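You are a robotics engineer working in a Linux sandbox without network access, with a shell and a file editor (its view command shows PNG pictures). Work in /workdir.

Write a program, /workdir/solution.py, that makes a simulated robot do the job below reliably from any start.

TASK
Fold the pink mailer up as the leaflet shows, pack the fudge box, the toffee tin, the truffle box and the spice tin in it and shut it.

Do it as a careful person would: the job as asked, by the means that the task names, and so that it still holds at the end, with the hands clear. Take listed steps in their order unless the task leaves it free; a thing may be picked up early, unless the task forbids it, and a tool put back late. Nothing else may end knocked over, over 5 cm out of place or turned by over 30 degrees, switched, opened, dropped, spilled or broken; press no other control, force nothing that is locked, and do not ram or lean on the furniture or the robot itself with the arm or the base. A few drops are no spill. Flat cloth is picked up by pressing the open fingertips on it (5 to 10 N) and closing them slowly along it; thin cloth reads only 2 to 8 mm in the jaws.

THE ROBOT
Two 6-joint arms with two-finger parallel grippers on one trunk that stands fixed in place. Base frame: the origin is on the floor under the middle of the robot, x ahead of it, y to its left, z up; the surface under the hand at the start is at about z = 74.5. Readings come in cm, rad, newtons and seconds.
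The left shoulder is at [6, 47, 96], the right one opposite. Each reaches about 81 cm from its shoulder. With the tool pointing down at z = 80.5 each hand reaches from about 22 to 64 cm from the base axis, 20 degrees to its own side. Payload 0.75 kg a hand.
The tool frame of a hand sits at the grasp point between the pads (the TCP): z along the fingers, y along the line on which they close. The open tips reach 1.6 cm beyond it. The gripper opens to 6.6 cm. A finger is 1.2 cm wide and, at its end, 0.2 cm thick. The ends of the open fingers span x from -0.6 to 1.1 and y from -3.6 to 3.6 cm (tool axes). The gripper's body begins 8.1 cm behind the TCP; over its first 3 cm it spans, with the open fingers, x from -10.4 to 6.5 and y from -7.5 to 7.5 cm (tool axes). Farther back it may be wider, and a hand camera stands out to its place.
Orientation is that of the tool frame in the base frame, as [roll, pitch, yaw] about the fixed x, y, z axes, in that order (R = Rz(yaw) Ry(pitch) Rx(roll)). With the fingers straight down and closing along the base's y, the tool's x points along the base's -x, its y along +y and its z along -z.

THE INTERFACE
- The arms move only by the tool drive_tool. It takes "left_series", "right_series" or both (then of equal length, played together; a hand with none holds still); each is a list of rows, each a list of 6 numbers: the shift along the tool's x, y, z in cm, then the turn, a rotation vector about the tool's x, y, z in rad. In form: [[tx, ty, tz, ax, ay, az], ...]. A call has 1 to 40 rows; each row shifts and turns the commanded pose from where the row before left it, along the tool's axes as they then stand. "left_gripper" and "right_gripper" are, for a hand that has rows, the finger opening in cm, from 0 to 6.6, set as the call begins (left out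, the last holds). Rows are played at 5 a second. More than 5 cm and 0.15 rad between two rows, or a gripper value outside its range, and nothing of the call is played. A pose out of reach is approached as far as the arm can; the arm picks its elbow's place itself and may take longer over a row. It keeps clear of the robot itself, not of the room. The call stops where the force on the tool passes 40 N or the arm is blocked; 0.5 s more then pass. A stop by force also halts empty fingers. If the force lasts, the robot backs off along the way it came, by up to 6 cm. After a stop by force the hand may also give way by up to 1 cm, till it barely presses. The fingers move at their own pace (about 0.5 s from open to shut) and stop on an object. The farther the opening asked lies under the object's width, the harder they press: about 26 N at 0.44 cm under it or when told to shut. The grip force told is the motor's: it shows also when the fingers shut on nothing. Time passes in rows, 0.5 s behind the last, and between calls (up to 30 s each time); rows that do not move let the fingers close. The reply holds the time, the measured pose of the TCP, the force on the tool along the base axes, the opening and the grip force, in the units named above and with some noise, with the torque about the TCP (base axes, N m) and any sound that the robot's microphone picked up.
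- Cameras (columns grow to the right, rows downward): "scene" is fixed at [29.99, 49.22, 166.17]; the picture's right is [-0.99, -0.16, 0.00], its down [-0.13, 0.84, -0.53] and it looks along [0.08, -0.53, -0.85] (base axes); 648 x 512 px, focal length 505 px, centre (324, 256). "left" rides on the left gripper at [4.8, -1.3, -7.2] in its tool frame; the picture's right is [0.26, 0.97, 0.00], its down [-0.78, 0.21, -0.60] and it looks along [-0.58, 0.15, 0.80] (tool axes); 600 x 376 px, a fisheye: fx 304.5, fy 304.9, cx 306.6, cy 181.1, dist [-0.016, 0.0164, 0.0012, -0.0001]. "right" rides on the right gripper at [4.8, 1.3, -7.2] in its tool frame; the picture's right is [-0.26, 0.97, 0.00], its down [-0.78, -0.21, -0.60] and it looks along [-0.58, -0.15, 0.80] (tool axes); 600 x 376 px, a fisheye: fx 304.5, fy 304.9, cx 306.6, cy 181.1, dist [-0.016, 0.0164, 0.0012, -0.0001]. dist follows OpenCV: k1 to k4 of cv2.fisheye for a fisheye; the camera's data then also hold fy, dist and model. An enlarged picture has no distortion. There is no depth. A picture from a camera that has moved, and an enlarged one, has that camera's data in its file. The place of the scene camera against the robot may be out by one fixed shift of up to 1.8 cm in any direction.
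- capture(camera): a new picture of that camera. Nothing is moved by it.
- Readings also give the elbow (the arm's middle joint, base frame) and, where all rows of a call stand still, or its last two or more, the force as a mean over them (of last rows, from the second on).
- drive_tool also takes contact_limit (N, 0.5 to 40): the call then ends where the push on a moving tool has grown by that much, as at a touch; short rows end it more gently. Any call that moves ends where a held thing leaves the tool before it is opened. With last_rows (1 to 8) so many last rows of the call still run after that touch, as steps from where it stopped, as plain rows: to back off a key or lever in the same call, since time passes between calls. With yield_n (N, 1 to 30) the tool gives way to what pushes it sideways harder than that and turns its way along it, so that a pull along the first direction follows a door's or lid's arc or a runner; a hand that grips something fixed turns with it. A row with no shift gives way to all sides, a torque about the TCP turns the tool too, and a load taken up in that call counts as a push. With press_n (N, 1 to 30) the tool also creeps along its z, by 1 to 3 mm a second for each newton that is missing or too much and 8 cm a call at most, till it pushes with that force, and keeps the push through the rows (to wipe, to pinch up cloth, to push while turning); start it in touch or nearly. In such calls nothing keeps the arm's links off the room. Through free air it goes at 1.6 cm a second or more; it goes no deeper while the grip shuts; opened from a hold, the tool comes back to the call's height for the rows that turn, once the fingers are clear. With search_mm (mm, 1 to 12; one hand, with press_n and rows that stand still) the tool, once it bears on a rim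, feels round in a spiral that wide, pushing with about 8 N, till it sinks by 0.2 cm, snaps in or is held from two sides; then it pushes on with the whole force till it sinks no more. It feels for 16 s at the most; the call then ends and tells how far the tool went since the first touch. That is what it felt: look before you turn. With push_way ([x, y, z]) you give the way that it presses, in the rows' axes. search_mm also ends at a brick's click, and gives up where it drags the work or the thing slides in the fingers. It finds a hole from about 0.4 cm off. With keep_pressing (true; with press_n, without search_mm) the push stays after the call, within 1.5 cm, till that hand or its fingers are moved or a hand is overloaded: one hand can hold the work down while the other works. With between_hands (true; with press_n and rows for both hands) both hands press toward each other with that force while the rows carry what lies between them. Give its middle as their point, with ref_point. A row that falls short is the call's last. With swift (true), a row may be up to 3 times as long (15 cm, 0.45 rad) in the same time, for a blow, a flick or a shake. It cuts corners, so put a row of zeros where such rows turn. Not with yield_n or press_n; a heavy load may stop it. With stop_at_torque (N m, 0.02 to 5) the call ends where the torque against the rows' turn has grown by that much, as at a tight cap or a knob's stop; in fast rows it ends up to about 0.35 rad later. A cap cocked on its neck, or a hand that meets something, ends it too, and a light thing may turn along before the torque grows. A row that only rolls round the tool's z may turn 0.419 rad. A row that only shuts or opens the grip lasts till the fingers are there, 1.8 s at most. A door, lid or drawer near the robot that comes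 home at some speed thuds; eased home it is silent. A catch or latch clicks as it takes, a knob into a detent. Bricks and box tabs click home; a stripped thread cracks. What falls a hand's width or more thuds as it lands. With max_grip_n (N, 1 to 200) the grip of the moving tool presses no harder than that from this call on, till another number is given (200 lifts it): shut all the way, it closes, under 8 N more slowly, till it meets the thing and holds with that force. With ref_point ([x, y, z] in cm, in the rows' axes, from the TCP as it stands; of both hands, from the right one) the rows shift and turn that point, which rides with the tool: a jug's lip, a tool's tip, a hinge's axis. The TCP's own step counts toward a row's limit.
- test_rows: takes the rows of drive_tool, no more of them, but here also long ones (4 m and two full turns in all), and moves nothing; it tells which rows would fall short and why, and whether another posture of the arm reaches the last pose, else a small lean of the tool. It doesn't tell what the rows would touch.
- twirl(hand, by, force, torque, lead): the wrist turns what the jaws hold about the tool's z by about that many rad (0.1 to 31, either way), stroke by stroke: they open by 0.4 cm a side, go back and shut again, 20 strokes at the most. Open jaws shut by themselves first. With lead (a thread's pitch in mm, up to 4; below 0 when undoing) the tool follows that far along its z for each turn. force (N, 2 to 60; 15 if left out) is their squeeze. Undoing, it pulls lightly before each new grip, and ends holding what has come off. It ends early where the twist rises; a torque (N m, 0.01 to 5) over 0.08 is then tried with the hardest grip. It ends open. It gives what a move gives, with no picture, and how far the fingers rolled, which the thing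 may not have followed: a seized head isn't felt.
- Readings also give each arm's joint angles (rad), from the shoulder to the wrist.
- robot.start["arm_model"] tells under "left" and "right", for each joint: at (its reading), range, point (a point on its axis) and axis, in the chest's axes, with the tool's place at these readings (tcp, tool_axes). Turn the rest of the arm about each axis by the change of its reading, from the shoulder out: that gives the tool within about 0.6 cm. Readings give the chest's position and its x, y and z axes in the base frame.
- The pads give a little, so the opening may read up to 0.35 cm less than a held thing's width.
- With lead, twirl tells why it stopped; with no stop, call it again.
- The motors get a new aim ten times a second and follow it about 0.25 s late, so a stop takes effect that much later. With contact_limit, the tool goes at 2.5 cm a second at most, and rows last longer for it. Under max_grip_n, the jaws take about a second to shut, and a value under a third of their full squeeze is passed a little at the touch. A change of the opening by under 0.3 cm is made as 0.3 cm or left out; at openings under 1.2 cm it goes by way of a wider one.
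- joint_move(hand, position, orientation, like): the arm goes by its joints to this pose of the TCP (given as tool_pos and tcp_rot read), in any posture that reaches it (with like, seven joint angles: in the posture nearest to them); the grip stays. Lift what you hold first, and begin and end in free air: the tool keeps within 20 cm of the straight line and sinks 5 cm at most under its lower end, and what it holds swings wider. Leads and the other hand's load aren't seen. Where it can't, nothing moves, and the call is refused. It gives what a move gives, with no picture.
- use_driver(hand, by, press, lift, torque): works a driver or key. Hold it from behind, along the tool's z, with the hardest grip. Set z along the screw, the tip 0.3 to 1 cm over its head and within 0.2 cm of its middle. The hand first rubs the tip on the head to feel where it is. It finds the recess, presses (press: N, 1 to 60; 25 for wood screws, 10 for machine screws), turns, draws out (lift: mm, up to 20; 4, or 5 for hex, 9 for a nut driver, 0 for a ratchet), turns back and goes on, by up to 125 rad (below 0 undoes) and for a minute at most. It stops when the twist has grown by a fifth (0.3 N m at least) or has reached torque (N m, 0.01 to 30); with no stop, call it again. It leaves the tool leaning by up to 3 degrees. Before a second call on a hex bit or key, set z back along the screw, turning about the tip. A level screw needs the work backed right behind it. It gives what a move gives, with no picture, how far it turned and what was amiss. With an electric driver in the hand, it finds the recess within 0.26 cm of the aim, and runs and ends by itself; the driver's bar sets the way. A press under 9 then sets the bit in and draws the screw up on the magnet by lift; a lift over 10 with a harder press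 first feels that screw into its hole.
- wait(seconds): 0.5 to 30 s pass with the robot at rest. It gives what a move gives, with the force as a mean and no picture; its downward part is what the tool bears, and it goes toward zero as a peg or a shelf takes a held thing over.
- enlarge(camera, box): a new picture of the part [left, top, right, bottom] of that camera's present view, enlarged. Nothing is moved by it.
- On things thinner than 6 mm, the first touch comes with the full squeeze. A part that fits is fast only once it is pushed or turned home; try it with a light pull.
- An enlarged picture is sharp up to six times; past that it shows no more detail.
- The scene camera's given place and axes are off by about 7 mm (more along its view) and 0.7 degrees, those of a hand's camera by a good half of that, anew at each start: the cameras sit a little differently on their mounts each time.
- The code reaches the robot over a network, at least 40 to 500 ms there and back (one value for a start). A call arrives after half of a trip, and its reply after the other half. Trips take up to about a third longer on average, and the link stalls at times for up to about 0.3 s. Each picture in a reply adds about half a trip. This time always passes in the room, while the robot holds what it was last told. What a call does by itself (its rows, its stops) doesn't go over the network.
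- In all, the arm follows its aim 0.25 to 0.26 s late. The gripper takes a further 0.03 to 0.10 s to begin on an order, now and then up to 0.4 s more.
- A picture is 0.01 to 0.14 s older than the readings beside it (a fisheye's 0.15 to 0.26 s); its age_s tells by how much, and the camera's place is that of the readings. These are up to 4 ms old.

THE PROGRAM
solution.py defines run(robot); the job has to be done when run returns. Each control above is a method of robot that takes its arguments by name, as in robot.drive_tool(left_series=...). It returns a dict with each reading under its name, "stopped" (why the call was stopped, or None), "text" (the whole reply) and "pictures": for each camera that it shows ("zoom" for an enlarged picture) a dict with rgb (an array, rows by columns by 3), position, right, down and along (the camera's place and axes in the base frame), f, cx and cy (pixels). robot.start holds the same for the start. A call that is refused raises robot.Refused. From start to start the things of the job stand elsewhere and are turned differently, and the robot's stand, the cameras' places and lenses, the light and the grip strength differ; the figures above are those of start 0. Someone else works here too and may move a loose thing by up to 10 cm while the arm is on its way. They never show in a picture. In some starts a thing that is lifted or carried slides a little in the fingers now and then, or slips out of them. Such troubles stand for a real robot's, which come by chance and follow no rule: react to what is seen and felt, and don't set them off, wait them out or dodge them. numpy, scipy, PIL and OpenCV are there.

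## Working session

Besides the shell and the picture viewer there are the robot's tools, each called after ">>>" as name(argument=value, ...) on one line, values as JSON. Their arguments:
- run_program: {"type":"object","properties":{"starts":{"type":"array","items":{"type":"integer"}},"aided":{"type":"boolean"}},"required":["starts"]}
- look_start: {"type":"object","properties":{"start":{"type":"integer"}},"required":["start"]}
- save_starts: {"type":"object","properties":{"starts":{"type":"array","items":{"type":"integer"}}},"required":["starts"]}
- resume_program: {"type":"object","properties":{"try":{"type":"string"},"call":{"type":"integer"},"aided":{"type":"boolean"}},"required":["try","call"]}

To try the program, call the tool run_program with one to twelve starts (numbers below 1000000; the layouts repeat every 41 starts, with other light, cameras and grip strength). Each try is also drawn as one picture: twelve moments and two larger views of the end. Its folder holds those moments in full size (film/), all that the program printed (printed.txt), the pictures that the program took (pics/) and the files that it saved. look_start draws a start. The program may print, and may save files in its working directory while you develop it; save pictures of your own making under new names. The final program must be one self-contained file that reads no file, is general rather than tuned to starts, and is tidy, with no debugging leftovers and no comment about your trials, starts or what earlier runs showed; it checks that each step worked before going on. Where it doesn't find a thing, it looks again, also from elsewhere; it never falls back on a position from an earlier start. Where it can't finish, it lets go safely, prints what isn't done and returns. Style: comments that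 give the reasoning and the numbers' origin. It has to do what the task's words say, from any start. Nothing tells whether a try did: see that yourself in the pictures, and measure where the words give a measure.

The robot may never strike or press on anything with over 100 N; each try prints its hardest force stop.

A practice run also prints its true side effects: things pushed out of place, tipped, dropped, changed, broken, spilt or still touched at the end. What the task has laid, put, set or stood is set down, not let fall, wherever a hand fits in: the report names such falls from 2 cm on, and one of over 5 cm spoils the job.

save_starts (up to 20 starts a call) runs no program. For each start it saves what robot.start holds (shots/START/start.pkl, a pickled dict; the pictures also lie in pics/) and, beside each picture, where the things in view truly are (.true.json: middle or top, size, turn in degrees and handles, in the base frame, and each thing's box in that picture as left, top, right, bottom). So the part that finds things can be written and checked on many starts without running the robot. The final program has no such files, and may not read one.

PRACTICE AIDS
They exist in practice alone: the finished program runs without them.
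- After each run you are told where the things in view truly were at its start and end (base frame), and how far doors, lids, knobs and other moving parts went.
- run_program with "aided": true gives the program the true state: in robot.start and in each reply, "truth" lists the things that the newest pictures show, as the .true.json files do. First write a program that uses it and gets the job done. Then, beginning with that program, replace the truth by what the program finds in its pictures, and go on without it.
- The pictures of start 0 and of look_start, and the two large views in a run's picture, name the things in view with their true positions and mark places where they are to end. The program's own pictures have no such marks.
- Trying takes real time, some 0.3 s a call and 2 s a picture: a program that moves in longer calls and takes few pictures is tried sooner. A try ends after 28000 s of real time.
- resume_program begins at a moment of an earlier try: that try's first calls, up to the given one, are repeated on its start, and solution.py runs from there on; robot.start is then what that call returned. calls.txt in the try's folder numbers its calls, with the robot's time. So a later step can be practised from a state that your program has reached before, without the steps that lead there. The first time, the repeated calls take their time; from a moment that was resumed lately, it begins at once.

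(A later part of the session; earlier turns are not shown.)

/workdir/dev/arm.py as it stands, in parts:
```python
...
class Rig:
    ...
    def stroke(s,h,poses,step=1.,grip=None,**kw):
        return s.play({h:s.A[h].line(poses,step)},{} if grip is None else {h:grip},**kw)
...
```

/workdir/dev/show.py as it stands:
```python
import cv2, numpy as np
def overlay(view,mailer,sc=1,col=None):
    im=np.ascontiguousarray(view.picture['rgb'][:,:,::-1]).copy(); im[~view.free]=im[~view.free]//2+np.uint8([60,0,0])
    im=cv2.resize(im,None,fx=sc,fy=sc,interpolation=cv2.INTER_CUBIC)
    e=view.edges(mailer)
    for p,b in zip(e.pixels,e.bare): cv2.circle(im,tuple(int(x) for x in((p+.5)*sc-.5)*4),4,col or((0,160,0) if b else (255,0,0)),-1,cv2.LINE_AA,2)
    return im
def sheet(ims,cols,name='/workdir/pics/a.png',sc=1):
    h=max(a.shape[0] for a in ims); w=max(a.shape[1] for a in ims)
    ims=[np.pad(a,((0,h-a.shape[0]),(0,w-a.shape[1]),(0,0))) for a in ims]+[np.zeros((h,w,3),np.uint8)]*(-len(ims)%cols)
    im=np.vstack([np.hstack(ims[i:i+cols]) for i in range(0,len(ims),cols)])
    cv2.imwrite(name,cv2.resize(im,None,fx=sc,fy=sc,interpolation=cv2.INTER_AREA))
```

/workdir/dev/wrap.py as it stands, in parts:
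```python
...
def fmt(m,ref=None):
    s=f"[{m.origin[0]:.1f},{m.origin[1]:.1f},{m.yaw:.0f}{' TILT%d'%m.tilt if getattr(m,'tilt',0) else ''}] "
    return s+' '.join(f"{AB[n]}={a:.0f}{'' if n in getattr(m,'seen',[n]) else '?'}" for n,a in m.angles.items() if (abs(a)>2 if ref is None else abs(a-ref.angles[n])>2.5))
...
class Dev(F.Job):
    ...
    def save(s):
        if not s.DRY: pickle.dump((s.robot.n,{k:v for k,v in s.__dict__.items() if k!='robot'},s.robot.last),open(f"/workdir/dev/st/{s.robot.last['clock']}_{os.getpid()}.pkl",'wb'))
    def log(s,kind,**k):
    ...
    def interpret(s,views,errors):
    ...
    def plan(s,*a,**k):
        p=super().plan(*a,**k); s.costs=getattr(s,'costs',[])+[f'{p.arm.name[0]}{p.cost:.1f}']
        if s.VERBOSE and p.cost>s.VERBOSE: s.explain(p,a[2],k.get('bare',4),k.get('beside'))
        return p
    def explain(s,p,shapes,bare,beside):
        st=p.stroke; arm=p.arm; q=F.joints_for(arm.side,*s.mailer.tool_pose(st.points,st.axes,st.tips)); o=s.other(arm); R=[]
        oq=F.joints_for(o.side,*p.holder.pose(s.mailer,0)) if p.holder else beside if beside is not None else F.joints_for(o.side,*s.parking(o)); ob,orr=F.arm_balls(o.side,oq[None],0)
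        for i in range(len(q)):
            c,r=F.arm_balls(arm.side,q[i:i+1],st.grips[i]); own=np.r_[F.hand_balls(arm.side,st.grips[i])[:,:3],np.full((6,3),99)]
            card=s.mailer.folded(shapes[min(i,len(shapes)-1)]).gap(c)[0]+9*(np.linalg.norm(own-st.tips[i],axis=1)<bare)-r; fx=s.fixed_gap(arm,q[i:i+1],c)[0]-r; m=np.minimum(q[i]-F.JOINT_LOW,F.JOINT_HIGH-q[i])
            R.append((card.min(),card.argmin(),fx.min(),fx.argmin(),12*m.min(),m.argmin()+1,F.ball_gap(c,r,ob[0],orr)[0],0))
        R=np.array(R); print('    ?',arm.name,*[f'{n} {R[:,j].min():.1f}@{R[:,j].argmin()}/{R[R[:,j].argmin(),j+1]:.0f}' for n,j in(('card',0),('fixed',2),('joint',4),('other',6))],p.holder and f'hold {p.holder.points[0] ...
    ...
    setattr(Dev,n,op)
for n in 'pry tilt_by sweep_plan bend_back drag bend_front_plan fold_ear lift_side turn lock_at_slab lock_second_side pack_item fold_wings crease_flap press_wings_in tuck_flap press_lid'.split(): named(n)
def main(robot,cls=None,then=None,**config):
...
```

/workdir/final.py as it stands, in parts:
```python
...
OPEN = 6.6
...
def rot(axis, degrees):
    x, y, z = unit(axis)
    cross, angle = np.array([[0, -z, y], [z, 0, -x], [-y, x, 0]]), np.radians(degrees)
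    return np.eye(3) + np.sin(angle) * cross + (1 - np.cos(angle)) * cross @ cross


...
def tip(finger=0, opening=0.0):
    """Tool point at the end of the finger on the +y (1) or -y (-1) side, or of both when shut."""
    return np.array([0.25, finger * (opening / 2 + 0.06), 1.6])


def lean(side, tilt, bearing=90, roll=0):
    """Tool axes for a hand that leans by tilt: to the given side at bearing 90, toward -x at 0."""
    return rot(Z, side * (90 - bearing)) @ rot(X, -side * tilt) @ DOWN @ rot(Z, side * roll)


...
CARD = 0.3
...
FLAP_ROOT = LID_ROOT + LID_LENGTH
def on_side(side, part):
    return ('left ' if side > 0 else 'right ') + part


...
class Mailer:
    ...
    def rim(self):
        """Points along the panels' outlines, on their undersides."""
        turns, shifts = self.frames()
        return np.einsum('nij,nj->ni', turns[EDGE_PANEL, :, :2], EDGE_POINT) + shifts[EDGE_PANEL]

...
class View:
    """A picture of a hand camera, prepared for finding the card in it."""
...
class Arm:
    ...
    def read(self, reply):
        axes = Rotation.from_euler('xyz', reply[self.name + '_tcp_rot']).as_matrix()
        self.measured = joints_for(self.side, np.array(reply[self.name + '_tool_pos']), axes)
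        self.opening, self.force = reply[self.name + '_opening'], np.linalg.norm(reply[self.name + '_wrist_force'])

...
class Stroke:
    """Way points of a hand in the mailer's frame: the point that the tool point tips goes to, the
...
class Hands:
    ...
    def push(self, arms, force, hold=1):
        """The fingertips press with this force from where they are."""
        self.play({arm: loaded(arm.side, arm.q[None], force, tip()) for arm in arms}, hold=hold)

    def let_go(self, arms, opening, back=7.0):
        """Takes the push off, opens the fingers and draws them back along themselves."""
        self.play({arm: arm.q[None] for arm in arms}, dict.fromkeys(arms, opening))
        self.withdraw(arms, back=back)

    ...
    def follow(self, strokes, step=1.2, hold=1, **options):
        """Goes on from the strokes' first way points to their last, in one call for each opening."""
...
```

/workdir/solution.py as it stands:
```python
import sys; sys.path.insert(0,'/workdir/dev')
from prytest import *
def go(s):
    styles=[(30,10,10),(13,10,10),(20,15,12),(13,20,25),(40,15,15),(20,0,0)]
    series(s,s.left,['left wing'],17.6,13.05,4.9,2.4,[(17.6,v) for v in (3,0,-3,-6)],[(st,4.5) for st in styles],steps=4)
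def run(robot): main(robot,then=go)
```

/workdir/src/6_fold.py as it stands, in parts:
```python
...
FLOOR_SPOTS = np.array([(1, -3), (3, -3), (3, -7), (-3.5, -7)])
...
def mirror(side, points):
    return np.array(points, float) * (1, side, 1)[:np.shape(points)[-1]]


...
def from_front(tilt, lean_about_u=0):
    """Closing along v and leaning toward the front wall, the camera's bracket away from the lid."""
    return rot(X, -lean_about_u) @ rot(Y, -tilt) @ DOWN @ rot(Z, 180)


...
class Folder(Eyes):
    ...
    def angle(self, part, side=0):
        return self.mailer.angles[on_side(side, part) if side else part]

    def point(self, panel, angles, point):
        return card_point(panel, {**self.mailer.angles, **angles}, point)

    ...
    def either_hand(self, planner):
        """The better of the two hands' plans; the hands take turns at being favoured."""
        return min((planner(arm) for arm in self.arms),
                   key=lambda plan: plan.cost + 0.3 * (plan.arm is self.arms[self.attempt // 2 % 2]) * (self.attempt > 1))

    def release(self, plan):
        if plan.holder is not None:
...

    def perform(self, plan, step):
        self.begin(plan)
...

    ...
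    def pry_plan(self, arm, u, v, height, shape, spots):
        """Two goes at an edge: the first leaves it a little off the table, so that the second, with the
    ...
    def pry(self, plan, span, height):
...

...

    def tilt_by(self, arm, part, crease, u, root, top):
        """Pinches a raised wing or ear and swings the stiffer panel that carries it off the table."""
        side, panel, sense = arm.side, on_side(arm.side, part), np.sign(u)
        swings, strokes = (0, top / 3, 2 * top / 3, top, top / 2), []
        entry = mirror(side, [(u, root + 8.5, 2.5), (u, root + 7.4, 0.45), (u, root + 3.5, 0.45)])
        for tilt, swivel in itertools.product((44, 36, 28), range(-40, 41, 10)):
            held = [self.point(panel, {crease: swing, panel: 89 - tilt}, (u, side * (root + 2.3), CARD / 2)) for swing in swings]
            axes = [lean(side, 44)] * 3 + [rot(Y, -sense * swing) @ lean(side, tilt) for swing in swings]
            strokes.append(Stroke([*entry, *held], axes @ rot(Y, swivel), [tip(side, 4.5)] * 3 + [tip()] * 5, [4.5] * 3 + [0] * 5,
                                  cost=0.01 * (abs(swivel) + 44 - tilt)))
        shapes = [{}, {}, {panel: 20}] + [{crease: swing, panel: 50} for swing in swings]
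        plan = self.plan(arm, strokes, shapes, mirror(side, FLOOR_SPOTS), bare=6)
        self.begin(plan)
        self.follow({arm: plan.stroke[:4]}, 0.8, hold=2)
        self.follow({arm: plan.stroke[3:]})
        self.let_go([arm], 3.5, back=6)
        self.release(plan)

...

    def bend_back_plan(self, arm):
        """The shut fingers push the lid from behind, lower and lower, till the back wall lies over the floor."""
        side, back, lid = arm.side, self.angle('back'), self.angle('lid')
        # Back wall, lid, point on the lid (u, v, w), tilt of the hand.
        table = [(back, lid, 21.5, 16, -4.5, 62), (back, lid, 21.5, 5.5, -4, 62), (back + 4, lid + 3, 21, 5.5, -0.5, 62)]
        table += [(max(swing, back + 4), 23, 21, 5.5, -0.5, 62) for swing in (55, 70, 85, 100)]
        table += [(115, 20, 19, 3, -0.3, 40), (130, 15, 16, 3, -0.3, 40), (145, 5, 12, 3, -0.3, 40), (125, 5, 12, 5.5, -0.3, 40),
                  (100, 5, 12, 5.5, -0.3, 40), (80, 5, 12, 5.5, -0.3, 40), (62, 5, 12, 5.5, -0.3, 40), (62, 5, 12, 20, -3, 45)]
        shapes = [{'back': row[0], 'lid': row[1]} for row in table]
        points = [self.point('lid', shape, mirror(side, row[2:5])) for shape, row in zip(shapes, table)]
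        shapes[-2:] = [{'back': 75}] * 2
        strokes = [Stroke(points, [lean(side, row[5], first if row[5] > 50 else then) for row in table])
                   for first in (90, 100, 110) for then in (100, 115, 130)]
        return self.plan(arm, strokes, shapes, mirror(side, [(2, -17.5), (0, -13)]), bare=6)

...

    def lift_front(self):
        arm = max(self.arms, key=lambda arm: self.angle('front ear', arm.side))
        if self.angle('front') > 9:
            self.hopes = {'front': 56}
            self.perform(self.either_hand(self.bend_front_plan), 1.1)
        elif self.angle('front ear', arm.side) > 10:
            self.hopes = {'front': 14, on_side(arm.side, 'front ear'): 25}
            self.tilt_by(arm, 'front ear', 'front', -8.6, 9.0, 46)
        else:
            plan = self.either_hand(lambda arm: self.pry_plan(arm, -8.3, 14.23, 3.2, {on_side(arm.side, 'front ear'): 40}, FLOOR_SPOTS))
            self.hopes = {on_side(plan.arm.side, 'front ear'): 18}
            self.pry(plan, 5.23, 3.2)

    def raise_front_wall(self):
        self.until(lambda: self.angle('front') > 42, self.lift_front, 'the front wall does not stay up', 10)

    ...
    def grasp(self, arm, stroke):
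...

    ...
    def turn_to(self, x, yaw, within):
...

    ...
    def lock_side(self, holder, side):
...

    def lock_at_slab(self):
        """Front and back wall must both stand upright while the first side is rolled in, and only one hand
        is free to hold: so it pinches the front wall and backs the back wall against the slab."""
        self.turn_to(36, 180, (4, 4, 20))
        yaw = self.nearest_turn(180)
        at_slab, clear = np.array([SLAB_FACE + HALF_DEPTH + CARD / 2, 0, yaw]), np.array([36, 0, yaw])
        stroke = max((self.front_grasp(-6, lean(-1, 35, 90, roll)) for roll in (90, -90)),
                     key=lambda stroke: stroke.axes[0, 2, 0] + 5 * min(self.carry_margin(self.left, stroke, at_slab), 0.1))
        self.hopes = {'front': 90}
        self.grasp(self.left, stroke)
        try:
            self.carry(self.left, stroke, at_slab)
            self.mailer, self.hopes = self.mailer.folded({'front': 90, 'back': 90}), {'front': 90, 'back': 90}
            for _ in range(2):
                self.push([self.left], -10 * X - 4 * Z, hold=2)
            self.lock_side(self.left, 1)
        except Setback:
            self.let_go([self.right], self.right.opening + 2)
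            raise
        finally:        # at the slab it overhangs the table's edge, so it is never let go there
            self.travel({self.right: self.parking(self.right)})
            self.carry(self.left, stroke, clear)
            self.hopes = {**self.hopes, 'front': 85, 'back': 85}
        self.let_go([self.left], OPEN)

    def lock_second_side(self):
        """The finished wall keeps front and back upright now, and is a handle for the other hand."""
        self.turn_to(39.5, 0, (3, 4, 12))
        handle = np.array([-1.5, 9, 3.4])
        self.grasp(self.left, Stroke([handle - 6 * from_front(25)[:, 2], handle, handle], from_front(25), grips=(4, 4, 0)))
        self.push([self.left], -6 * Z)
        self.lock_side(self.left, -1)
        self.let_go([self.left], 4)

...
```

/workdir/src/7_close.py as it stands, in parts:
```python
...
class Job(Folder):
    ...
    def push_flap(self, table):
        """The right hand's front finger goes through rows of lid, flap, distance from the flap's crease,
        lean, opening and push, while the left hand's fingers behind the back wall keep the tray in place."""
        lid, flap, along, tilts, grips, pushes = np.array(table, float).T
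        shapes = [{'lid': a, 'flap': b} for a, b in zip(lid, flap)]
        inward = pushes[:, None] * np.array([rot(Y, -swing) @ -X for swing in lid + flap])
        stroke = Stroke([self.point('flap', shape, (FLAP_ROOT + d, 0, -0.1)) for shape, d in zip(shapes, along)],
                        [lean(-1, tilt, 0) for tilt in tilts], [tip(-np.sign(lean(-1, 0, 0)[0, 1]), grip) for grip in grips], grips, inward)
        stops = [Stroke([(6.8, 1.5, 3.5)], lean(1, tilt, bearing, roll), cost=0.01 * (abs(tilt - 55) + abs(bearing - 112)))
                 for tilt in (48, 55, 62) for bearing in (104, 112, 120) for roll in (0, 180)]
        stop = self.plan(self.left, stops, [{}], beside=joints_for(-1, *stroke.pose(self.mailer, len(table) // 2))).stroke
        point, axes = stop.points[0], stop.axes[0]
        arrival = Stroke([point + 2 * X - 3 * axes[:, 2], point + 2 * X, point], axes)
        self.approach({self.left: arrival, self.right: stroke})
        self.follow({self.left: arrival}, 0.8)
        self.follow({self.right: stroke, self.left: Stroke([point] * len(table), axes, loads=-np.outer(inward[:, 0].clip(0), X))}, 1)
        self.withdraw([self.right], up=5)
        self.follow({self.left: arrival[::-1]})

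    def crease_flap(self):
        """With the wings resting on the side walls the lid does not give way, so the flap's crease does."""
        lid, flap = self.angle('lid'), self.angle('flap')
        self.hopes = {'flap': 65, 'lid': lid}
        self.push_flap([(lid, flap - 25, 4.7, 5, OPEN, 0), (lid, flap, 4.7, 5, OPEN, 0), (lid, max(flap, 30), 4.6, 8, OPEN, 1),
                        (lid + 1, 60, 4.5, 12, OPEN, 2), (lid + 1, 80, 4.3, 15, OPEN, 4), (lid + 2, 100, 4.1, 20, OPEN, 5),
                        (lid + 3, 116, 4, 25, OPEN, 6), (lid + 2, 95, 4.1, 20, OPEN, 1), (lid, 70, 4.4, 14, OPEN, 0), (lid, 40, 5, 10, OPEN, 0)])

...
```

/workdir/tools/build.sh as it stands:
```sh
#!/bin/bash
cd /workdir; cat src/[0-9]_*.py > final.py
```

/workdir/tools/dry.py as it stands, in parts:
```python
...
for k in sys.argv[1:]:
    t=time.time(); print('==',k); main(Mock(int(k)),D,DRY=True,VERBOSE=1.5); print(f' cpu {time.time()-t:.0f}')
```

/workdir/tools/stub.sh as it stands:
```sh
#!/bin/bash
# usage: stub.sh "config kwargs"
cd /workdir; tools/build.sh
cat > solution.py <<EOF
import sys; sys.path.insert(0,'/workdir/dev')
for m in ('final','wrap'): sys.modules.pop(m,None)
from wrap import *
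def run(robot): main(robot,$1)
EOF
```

```bash
cd /workdir; python3 - <<'E'
p='src/6_fold.py'; s=open(p).read()
a=s.index("    def tilt_by(self"); b=s.index("    def bend_back_plan(self")
s=s[:a]+'''    def tilt_plan(self, arm, part, crease, u, root, top):
        """Pinches a raised wing or ear and swings the stiffer panel that carries it off the table."""
        side, panel, sense = arm.side, on_side(arm.side, part), np.sign(u)
        swings, strokes = (0, top / 3, 2 * top / 3, top, top / 2), []
        entry = mirror(side, [(u, root + 8.5, 2.5), (u, root + 7.4, 0.45), (u, root + 3.5, 0.45)])
        for tilt, swivel, slip in itertools.product((44, 36, 28), range(-30, 31, 10), (0, 0.3, 0.6)):
            held = [self.point(panel, {crease: swing, panel: 89 - tilt}, (u, side * (root + 2.3), CARD / 2)) for swing in swings]
            axes = [lean(side, 44) @ rot(Y, swivel)] * 3        # the pads can turn on the card
            axes += [rot(Y, -sense * swing) @ lean(side, tilt) @ rot(Y, swivel + slip * sense * swing) for swing in swings]
            strokes.append(Stroke([*entry, *held], axes, [tip(side, 4.5)] * 3 + [tip()] * 5, [4.5] * 3 + [0] * 5,
                                  cost=0.01 * (abs(swivel) + 44 - tilt) + 0.5 * slip))
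        shapes = [{}, {}, {panel: 20}] + [{crease: swing, panel: 50} for swing in swings]
        return self.plan(arm, strokes, shapes, mirror(side, FLOOR_SPOTS), bare=6)

    def tilt(self, plan):
        self.begin(plan)
        self.follow({plan.arm: plan.stroke[:4]}, 0.8, hold=2)
        self.follow({plan.arm: plan.stroke[3:]})
        self.let_go([plan.arm], 3.5, back=6)
        self.release(plan)

    def lift_by(self, part, crease, u, root, rim, top, spots, rests):
        """The next move toward getting a panel off the table by one of its two wings or ears, which reach
        from root to rim. rests are the angles at which the panel's creases then stay."""
        def planner(arm):
            tilting = self.tilt_plan(arm, part, crease, u, root, top)
            if self.angle(part, arm.side) > 8:
                return tilting
            prying = self.pry_plan(arm, u, rim, 3.2, {on_side(arm.side, part): 40}, spots)
            return prying._replace(cost=prying.cost + tilting.cost + 1)

        plan = self.either_hand(planner)
        self.hopes = {on_side(plan.arm.side, part): 22}
        if self.angle(part, plan.arm.side) > 8:
            self.hopes.update(rests)
            self.tilt(plan)
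        else:
            self.pry(plan, rim - root, 3.2)

    # Back wall and lid.

    def sweep_plan(self, arm):
        """One open finger slips under the lid beside the flap and sweeps it upright."""
        side, back, lid, swings = arm.side, self.angle('back'), self.angle('lid'), (8, 20, 35, 55, 75, 90, 103)
        shapes = [{}] * 3 + [{'back': max(swing, back), 'lid': lid + min(swing, 12)} for swing in (*swings, 75, 45, 45)]
        places = [(6.2, -1.1)] * len(swings) + [(6.2, -2), (6.2, -3.5), (18, -3.5)]
        points = [*mirror(side, [(23, 11, 3.5), (23, 10, 0.45), (22.7, 6.6, 0.45)])]
        points += [self.point('lid', {**shape, 'lid': shape['lid'] - 3}, (22.5, side * v, w)) for shape, (v, w) in zip(shapes[3:], places)]
        strokes = [Stroke(points, [rot(Z, side * swivel) @ rot(Y, -min(share * swing + lid * (swing > 0), most)) @ lean(side, min(45 + swing, tilt))
                                   for swing in (0, 0, 0, *swings, 75, 55, 55)], tip(side, OPEN), OPEN,
                          cost=0.01 * (abs(swivel) + abs(tilt - 62)) + 0.6 - share)
                   for swivel in (-10, 0, 10, 20) for share, most in ((0.6, 58), (0.5, 45), (0.35, 30)) for tilt in (54, 62, 70)]
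        return self.plan(arm, strokes, shapes, mirror(side, [(3, -3), (-3.5, -7), (3, -12), (2, -17.5)]), bare=7)

    def lift_lid(self):
        if self.point('lid', {}, (FLAP_ROOT, 0, 0))[2] > 1.2:
            plan = self.either_hand(self.sweep_plan)
            self.hopes = {'back': 39, 'lid': 11}
            self.begin(plan)
            self.follow({plan.arm: plan.stroke[:3]}, 0.9)
            self.follow({plan.arm: plan.stroke[2:]}, 2.5)
            self.release(plan)
        else:
            self.lift_by('wing', 'back', 17.8, 8.15, 13.05, 60, [(17.6, v) for v in (3, 0, -3, -6)] + [(14, -3)], {'back': 2, 'lid': 10})

'''+s[b:]
a=s.index("    def lift_front(self"); b=s.index("    def raise_front_wall(self")
s=s[:a]+'''    def lift_front(self):
        if self.angle('front') > 9:
            self.hopes = {'front': 56}
            self.perform(self.either_hand(self.bend_front_plan), 1.1)
        else:
            self.lift_by('front ear', 'front', -8.4, 9.0, 14.23, 46, FLOOR_SPOTS, {'front': 14})

'''+s[b:]
s=s.replace("""        self.turn_to(39.5, 0, (3, 4, 12))
        handle = np.array([-1.5, 9, 3.4])
        self.grasp(self.left, Stroke([handle - 6 * from_front(25)[:, 2], handle, handle], from_front(25), grips=(4, 4, 0)))
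        self.push([self.left], -6 * Z)
        self.lock_side(self.left, -1)
        self.let_go([self.left], 4)""","""        self.turn_to(33, 180, (2.5, 4, 12))
        handle = np.array([-1.5, 9, 3.4])
        self.grasp(self.right, Stroke([handle - 6 * from_front(25)[:, 2], handle, handle], from_front(25), grips=(4, 4, 0)))
        self.push([self.right], -6 * Z)
        self.lock_side(self.right, -1)
        self.let_go([self.right], 4)""")
s=s.replace("np.array([36, 0, yaw])","np.array([33, 0, yaw])").replace("self.turn_to(36, 180, (4, 4, 20))","self.turn_to(35, 180, (4, 4, 20))")
open(p,'w').write(s)
p='src/7_close.py'; s=open(p).read()
s=s.replace("(FLAP_ROOT + d, 0, -0.1)","(FLAP_ROOT + d, -2.5, -0.1)").replace("(lid, flap - 25, 4.7, 5, OPEN, 0)","(lid, flap - 18, 4.7, 8, OPEN, 0)").replace("(lid, flap, 4.7, 5, OPEN, 0)","(lid, flap, 4.7, 8, OPEN, 0)")
open(p,'w').write(s)
p='dev/wrap.py'; s=open(p).read()
s=s.replace("'pry tilt_by sweep_plan","'pry tilt sweep_plan")
s=s.replace("""        if s.VERBOSE and p.cost>s.VERBOSE: s.explain(p,a[2],k.get('bare',4),k.get('beside'))
        return p
""","""        s.whys=getattr(s,'whys',[])[-6:]+[(p.stroke,(p,a[2],k.get('bare',4),k.get('beside')))]
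        return p
    def approach(s,strokes,park=False):
        for st,why in getattr(s,'whys',[]):
            if s.VERBOSE and why[0].cost>s.VERBOSE and any(st is x for x in strokes.values()): s.explain(*why)
        super().approach(strokes,park)
    def begin(s,plan):
        if plan.cost>20:
            for st,why in s.whys:
                if why[0].cost>15: s.explain(*why)
        super().begin(plan)
""").replace("if k!='robot'}","if k not in('robot','whys')}")
open(p,'w').write(s)
E
sed -i 's/VERBOSE=1.5/VERBOSE=2.5/' tools/dry.py; tools/build.sh; (tools/py tools/dry.py 5 0 3 1 2 4 6 7 8 9 > /tmp/d1.txt 2>&1 & tools/py tools/dry.py 10 11 12 13 14 15 16 17 18 19 > /tmp/d2.txt 2>&1; wait); head -3 /tmp/d1.txt | cut -c1-900; cat /tmp/d1.txt /tmp/d2.txt | grep -o -E "== [0-9]+|\? .*|at \[.*|Trying.*|GAVE.*|Error.*" | cut -c1-170
```

```text
== 5
pry 0 l0.6 l0.5 r0.6 r0.7: tilt 1 l0.6 r0.6 r0.6: sweep_plan 2 l2.6 r1.4: bend_back 0 l2.0 r1.9: drag 0: pry 0 l0.5 l0.7 r0.5 r0.4: tilt 1 l0.5 l0.5 r0.5: bend_front_plan 2 l1.1 r1.1: fold_ear 0 l0.8: fold_ear 0 l0.8: fold_ear 0 r0.6: fold_ear 0 r0.5: lift_side 0 l0.3: lift_side 1 l0.5: lift_side 0 r0.3: lift_side 1 r0.5: turn 0: turn 0 r1.2 r0.1: lock_second_side 0 l0.8 l0.1: turn 0: pack_item 0: pack_item 0: pack_item 0: pack_item 0: fold_wings 0: crease_flap 1 l0.8: press_wings_in 2: tuck_flap 3 l0.6: press_lid 4: END 279 729.8
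 cpu 18
== 5
== 0
== 3
== 1
== 2
== 4
== 6
== 7
== 8
== 9
== 10
== 11
== 12
== 13
== 14
== 15
== 16
== 17
== 18
== 19
```

```bash
cd /workdir; tail -qn1 /tmp/d1.txt /tmp/d2.txt; grep -c END /tmp/d1.txt /tmp/d2.txt; tools/stub.sh "STOP='lock_sides',VERBOSE=2.5,LOOKS=22"
```

```text
 cpu 20
 cpu 23
/tmp/d1.txt:10
/tmp/d2.txt:10
```

>>> resume_program(try="runs/109_start5", call=28, aided=true)

```text
start 5: the program ran to its end; ended at 406 s after 197 calls; force stops 0; side effects: none; picture: runs/114_start5/film.png
truly, at the start (base frame, cm): pink mailer middle [33.4, -2.4, 74.6], turned -93.0 degrees; fudge box middle [41.5, 40.4, 76.3], turned 143.0 degrees; pink mailer inside top [33.8, -2.4, 74.8], turned -93.0 degrees; toffee tin middle [35.6, 33.6, 76.3], turned 132.0 degrees; truffle box middle [34.4, -45.9, 76.3], turned 6.0 degrees; spice tin middle [34.0, -36.9, 76.3], turned -5.0 degrees; pink mailer left outer wall middle [34.2, 9.8, 74.6], turned to -0.0 degrees (shut 90.0, open 0.0); pink mailer left wall top middle [34.4, 13.1, 74.6], turned to 0.0 degrees (shut 90.0, open 0.0); pink mailer left inner wall middle [34.6, 16.2, 74.6], turned to 0.0 degrees (shut 90.0, open 0.0); pink mailer left front ear middle [25.7, 9.6, 74.6], turned to -0.0 degrees (shut 90.0, open 0.0); pink mailer left back ear middle [42.5, 8.6, 74.6], turned to 0.0 degrees (shut 90.0, open 0.0); pink mailer right inner wall middle [32.3, -21.0, 74.6], turned to 0.0 degrees (shut 90.0, open 0.0); pink mailer right wall top middle [32.5, -17.8, 74.6], turned to 0.0 degrees (shut 90.0, open 0.0); pink mailer front wall middle [24.9, -1.9, 74.6], turned to 0.0 degrees (shut 90.0, open 0.0); pink mailer back wall middle [42.0, -2.9, 74.6], turned to -0.0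 degrees (shut 90.0, open 0.0); pink mailer right outer wall middle [32.7, -14.6, 74.6], turned to -0.0 degrees (shut 90.0, open 0.0)
truly, at the end (base frame, cm): pink mailer middle [35.0, -2.3, 74.6], turned -93.0 degrees; fudge box middle [41.5, 40.4, 76.3], turned 143.0 degrees; pink mailer inside top [35.4, -2.3, 74.8], turned -93.0 degrees; toffee tin middle [35.6, 33.6, 76.3], turned 132.0 degrees; truffle box middle [34.4, -45.9, 76.3], turned 6.0 degrees; spice tin middle [34.0, -36.9, 76.3], turned -5.0 degrees; pink mailer right lid wing middle [45.3, -13.2, 84.8], turned to 1.4 degrees (shut 90.0, open 0.0); pink mailer left front ear middle [27.6, 9.3, 76.4], turned to 26.7 degrees (shut 90.0, open 0.0); pink mailer left lid wing middle [45.7, 7.3, 85.2], turned to 23.2 degrees (shut 90.0, open 0.0); pink mailer right front ear middle [26.2, -13.4, 75.3], turned to 0.0 degrees (shut 90.0, open 0.0); pink mailer right inner wall middle [34.1, -21.0, 74.7], turned to 0.1 degrees (shut 90.0, open 0.0); pink mailer right wall top middle [34.3, -17.8, 74.7], turned to -0.2 degrees (shut 90.0, open 0.0); pink mailer right outer wall middle [34.4, -14.6, 74.7], turned to 0.1 degrees (shut 90.0, open 0.0); pink mailer tuck flap middle [49.5, -3.0, 91.8], turned to 0.1 degrees (shut 90.0, open 0.0); pink mailer left inner wall middle [36.0, 16.3, 74.7], turned to 0.1 degrees (shut 90.0, open 0.0); pink mailer left wall top middle [35.8, 13.1, 74.7], turned to -0.2 degrees (shut 90.0, open 0.0)
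truly, parts that move: pink mailer left outer wall turns from 90 (shut) to 0 (open) degrees: -0 at the start, -0 to -0 on the way, 0 at the end; pink mailer left wall top turns from 90 (shut) to 0 (open) degrees: 0 at the start, -0.4 to 0 on the way, -0.2 at the end; pink mailer left inner wall turns from 90 (shut) to 0 (open) degrees: 0 at the start, 0 to 0.4 on the way, 0.1 at the end; pink mailer left front ear turns from 90 (shut) to 0 (open) degrees: -0 at the start, -0 to 56.7 on the way, 26.7 at the end; pink mailer left back ear turns from 90 (shut) to 0 (open) degrees: 0 at the start, -1.2 to 0 on the way, -1.2 at the end; pink mailer right inner wall turns from 90 (shut) to 0 (open) degrees: 0 at the start, 0 to 0.2 on the way, 0.1 at the end; pink mailer right wall top turns from 90 (shut) to 0 (open) degrees: 0 at the start, -0.2 to 0 on the way, -0.2 at the end; pink mailer front wall turns from 90 (shut) to 0 (open) degrees: 0 at the start, 0 to 23 on the way, 14.5 at the end
resumed 28 0.015 raise_back_wall [33.7,-2.5,-4] 
pry 0 l0.6 l0.5 r0.6 r0.7:  49 t75 [33.4,-2.3,-4] LW=18? | 0.67  
tilt 1 l0.6 r0.6 r0.6:  64 t100 [33.3,-2.4,-3] back=20? LW=23? | 0.49  
sweep_plan 2 l2.6 r1.5:  75 t125 [33.3,-2.3,-3] back=39? lid=4? | 0.52  
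bend_back 0 l2.3 r2.1:  86 t150 [33.3,-2.3,-3] back=62? RB=-2? | 0.69  
drag 0:  93 t162 [34.9,-2.1,0]  | 0.76  
pry 0 l0.5 l0.3 r0.5 r0.3:  113 t195 [34.9,-2.1,0] LF=27 | 0.74  
tilt 1 l0.5 r0.5 r0.3:  125 t218 [34.9,-2.1,0] front=4? | 0.70  
tilt 2 l0.5 r0.5 r0.3:  137 t240 [34.9,-2.1,-1] LF=27 | 0.72  VIS LF=31
tilt 3 l0.5 r0.5 r0.3:  149 t263 [35.0,-2.1,-1] front=0? LF=27 | 0.65  VIS LF=36
tilt 4 l0.4 r0.5 r0.3:  161 t286 [35.0,-2.1,-1] front=6? LF=27 | 0.70  VIS LF=31
tilt 5 l0.4 r0.5 r0.3:  173 t308 [35.0,-2.2,-1] LF=27 | 0.70  
tilt 6 l0.4 r0.5 r0.3:  185 t331 [35.0,-2.2,-1] LF=27 RF=0 | 0.69  VIS RF=-4
tilt 7 l0.4 r0.5 r0.3:  197 t354 [35.0,-2.3,-2] LF=27 RF=0 | 0.70  VIS RF=-5
tilt 8 l0.4 r0.6 r0.3:  209 t377 [35.0,-2.3,-2] LF=27 RF=0 | 0.69  VIS RF=-6
tilt 9 l0.4 r0.6 r0.3:  221 t399 [35.0,-2.3,-3] LF=27 RF=0 | 0.70  VIS RF=-6
GAVE UP the front wall does not stay up
```

```bash
cd /workdir; cat > dev/logs.py <<'E'
from wrap import *
from show import *
import glob
def mkview(a):
    pic={**a['pic'],'rgb':cv2.imdecode(a['pic']['rgb'],1)}
    return F.View(pickle.loads(a['arm']),pic,pickle.loads(a['other']))
def run_dir(r): return sorted(glob.glob(f'/workdir/runs/{"" if r=="last" else r}*'))[-1]
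def load(r,n,kind='look'):
    d=pickle.load(open(f'{run_dir(r)}/{kind}{int(n):03d}.pkl','rb')); d['V']=[mkview(a) for a in d['views']]; return d
if __name__=='__main__':
    ims=[]
    for n in sys.argv[3:]:
        d=load(sys.argv[1],n); m,f=F.interpret(d['V'],d['before'],d['hopes'],d['errors'],False); print(n,fmt(m),round(f,2),'| truth',fmt(d['truth']))
        ims+=[overlay(v,m) for v in d['V']]
    sheet(ims,2,sc=float(sys.argv[2]))
E
tools/py dev/logs.py 114 1 064 086 137
```

```text
064 [33.4,-2.4,-4] back=20 LW=23 0.49 | truth [33.3,-2.4,-3] lid=10? LW=22?
086 [33.5,-2.4,-4] back=62 lid=4 LW=24 0.69 | truth [33.3,-2.3,-3] back=72? lid=11? LW=23
137 [35.1,-2.2,-1] front=4 back=62 lid=2 LF=31 LW=23 RB=-2 0.72 | truth [34.9,-2.1,-1] front=14? back=62? lid=2? LF=27 LW=23 RB=-3?
```

View /workdir/pics/a.png

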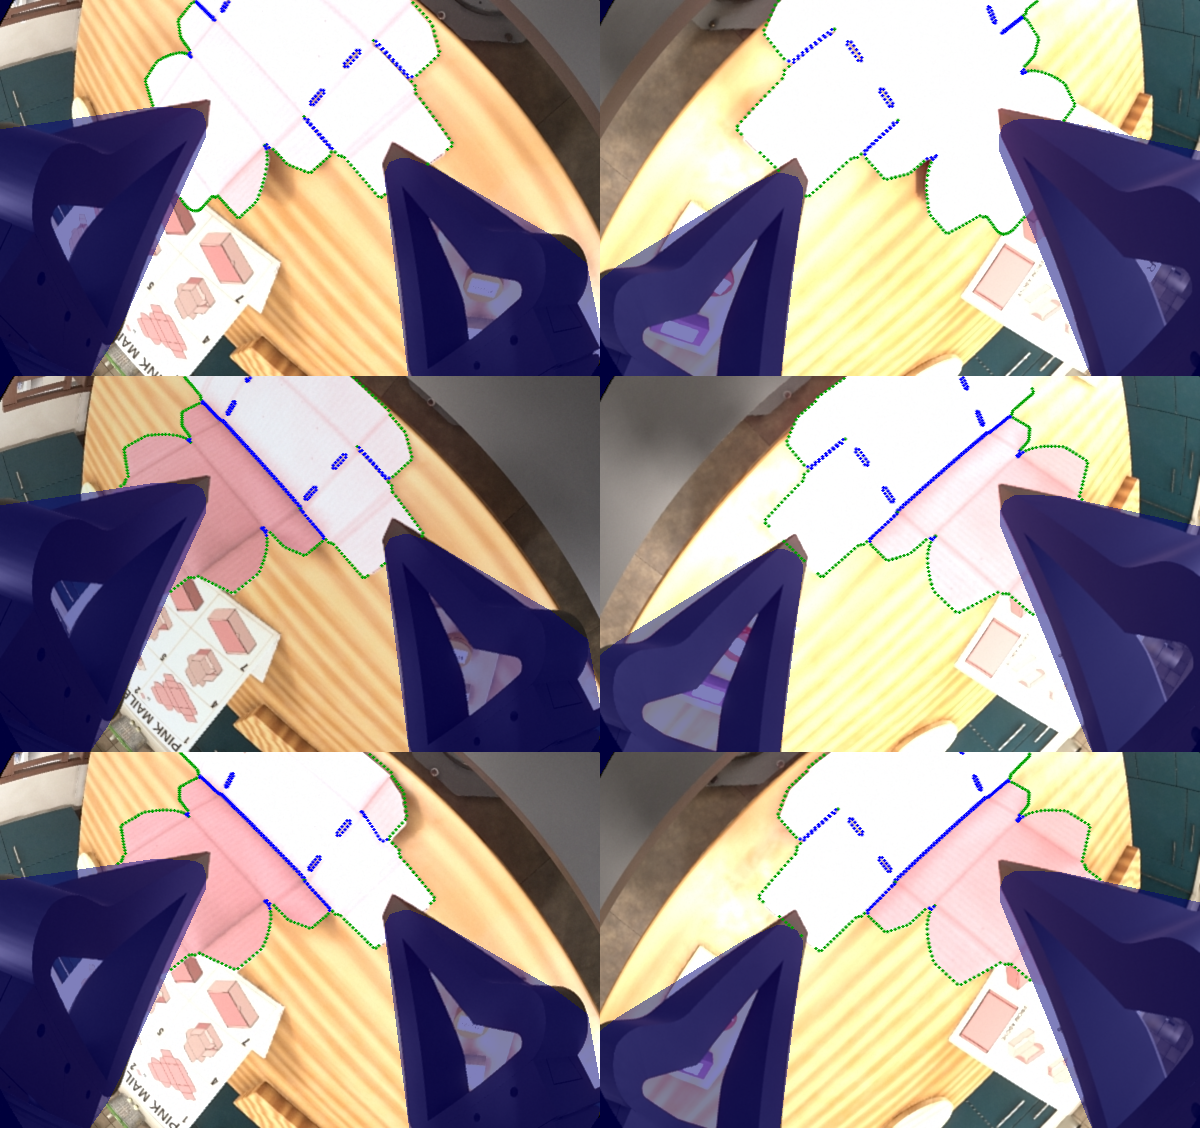

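```bash
cd /workdir; sed -n '44,66p' runs/114_start5/calls.txt | tr '\n' ';'; cat > /tmp/a.py <<'E'
from logs import *
d=load('114',64)
print(len(d['raw']),[t['name'].replace('pink mailer ','') for t in d['raw']][32:]); print(d['raw'][-1])
E
tools/py /tmp/a.py
```

```text
44 70.0 s drive_tool;45 71.7 s drive_tool;46 75.2 s drive_tool;47 75.5 s capture;48 75.8 s capture;49 76.2 s enlarge;50 81.2 s drive_tool;51 83.2 s drive_tool;52 84.1 s drive_tool;53 86.9 s drive_tool;54 88.1 s drive_tool;55 92.6 s drive_tool;56 93.8 s drive_tool;57 95.5 s drive_tool;58 97.0 s drive_tool;59 100.1 s drive_tool;60 100.4 s capture;61 100.7 s capture;62 101.0 s enlarge;63 101.3 s enlarge;64 101.8 s enlarge;65 107.4 s drive_tool;66 109.5 s drive_tool;80 ['pink mailer', 'fudge box', 'inside', 'toffee tin', 'truffle box', 'spice tin', 'right wall top', 'right inner wall', 'right front ear', 'left front ear', 'right outer wall', 'left wall top', 'left outer wall', 'left inner wall', 'right back ear', 'left back ear', 'pink mailer', 'fudge box', 'inside', 'toffee tin', 'truffle box', 'spice tin', 'right wall top', 'right inner wall', 'right front ear', 'left front ear', 'right outer wall', 'left wall top', 'left outer wall', 'left inner wall', 'right back ear', 'left back ear', 'pink mailer', 'fudge box', 'inside', 'toffee tin', 'truffle box', 'spice tin', 'right wall top', 'right inner wall', 'right front ear', 'left front ear', 'right outer wall', 'left wall top', 'left outer wall', 'left inner wall', 'right back ear', 'left back ear']
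{'name': 'pink mailer left back ear', 'centre': [42.2, 8.6, 75.5], 'handles': [[42.0, 10.6, 75.4]], 'moves': 'turns', 'axis': [0.95, -0.05, 0.32], 'pivot': [42.3, 6.1, 75.6], 'now': 0.0, 'shut_open': [90.0, 0.0]}
```

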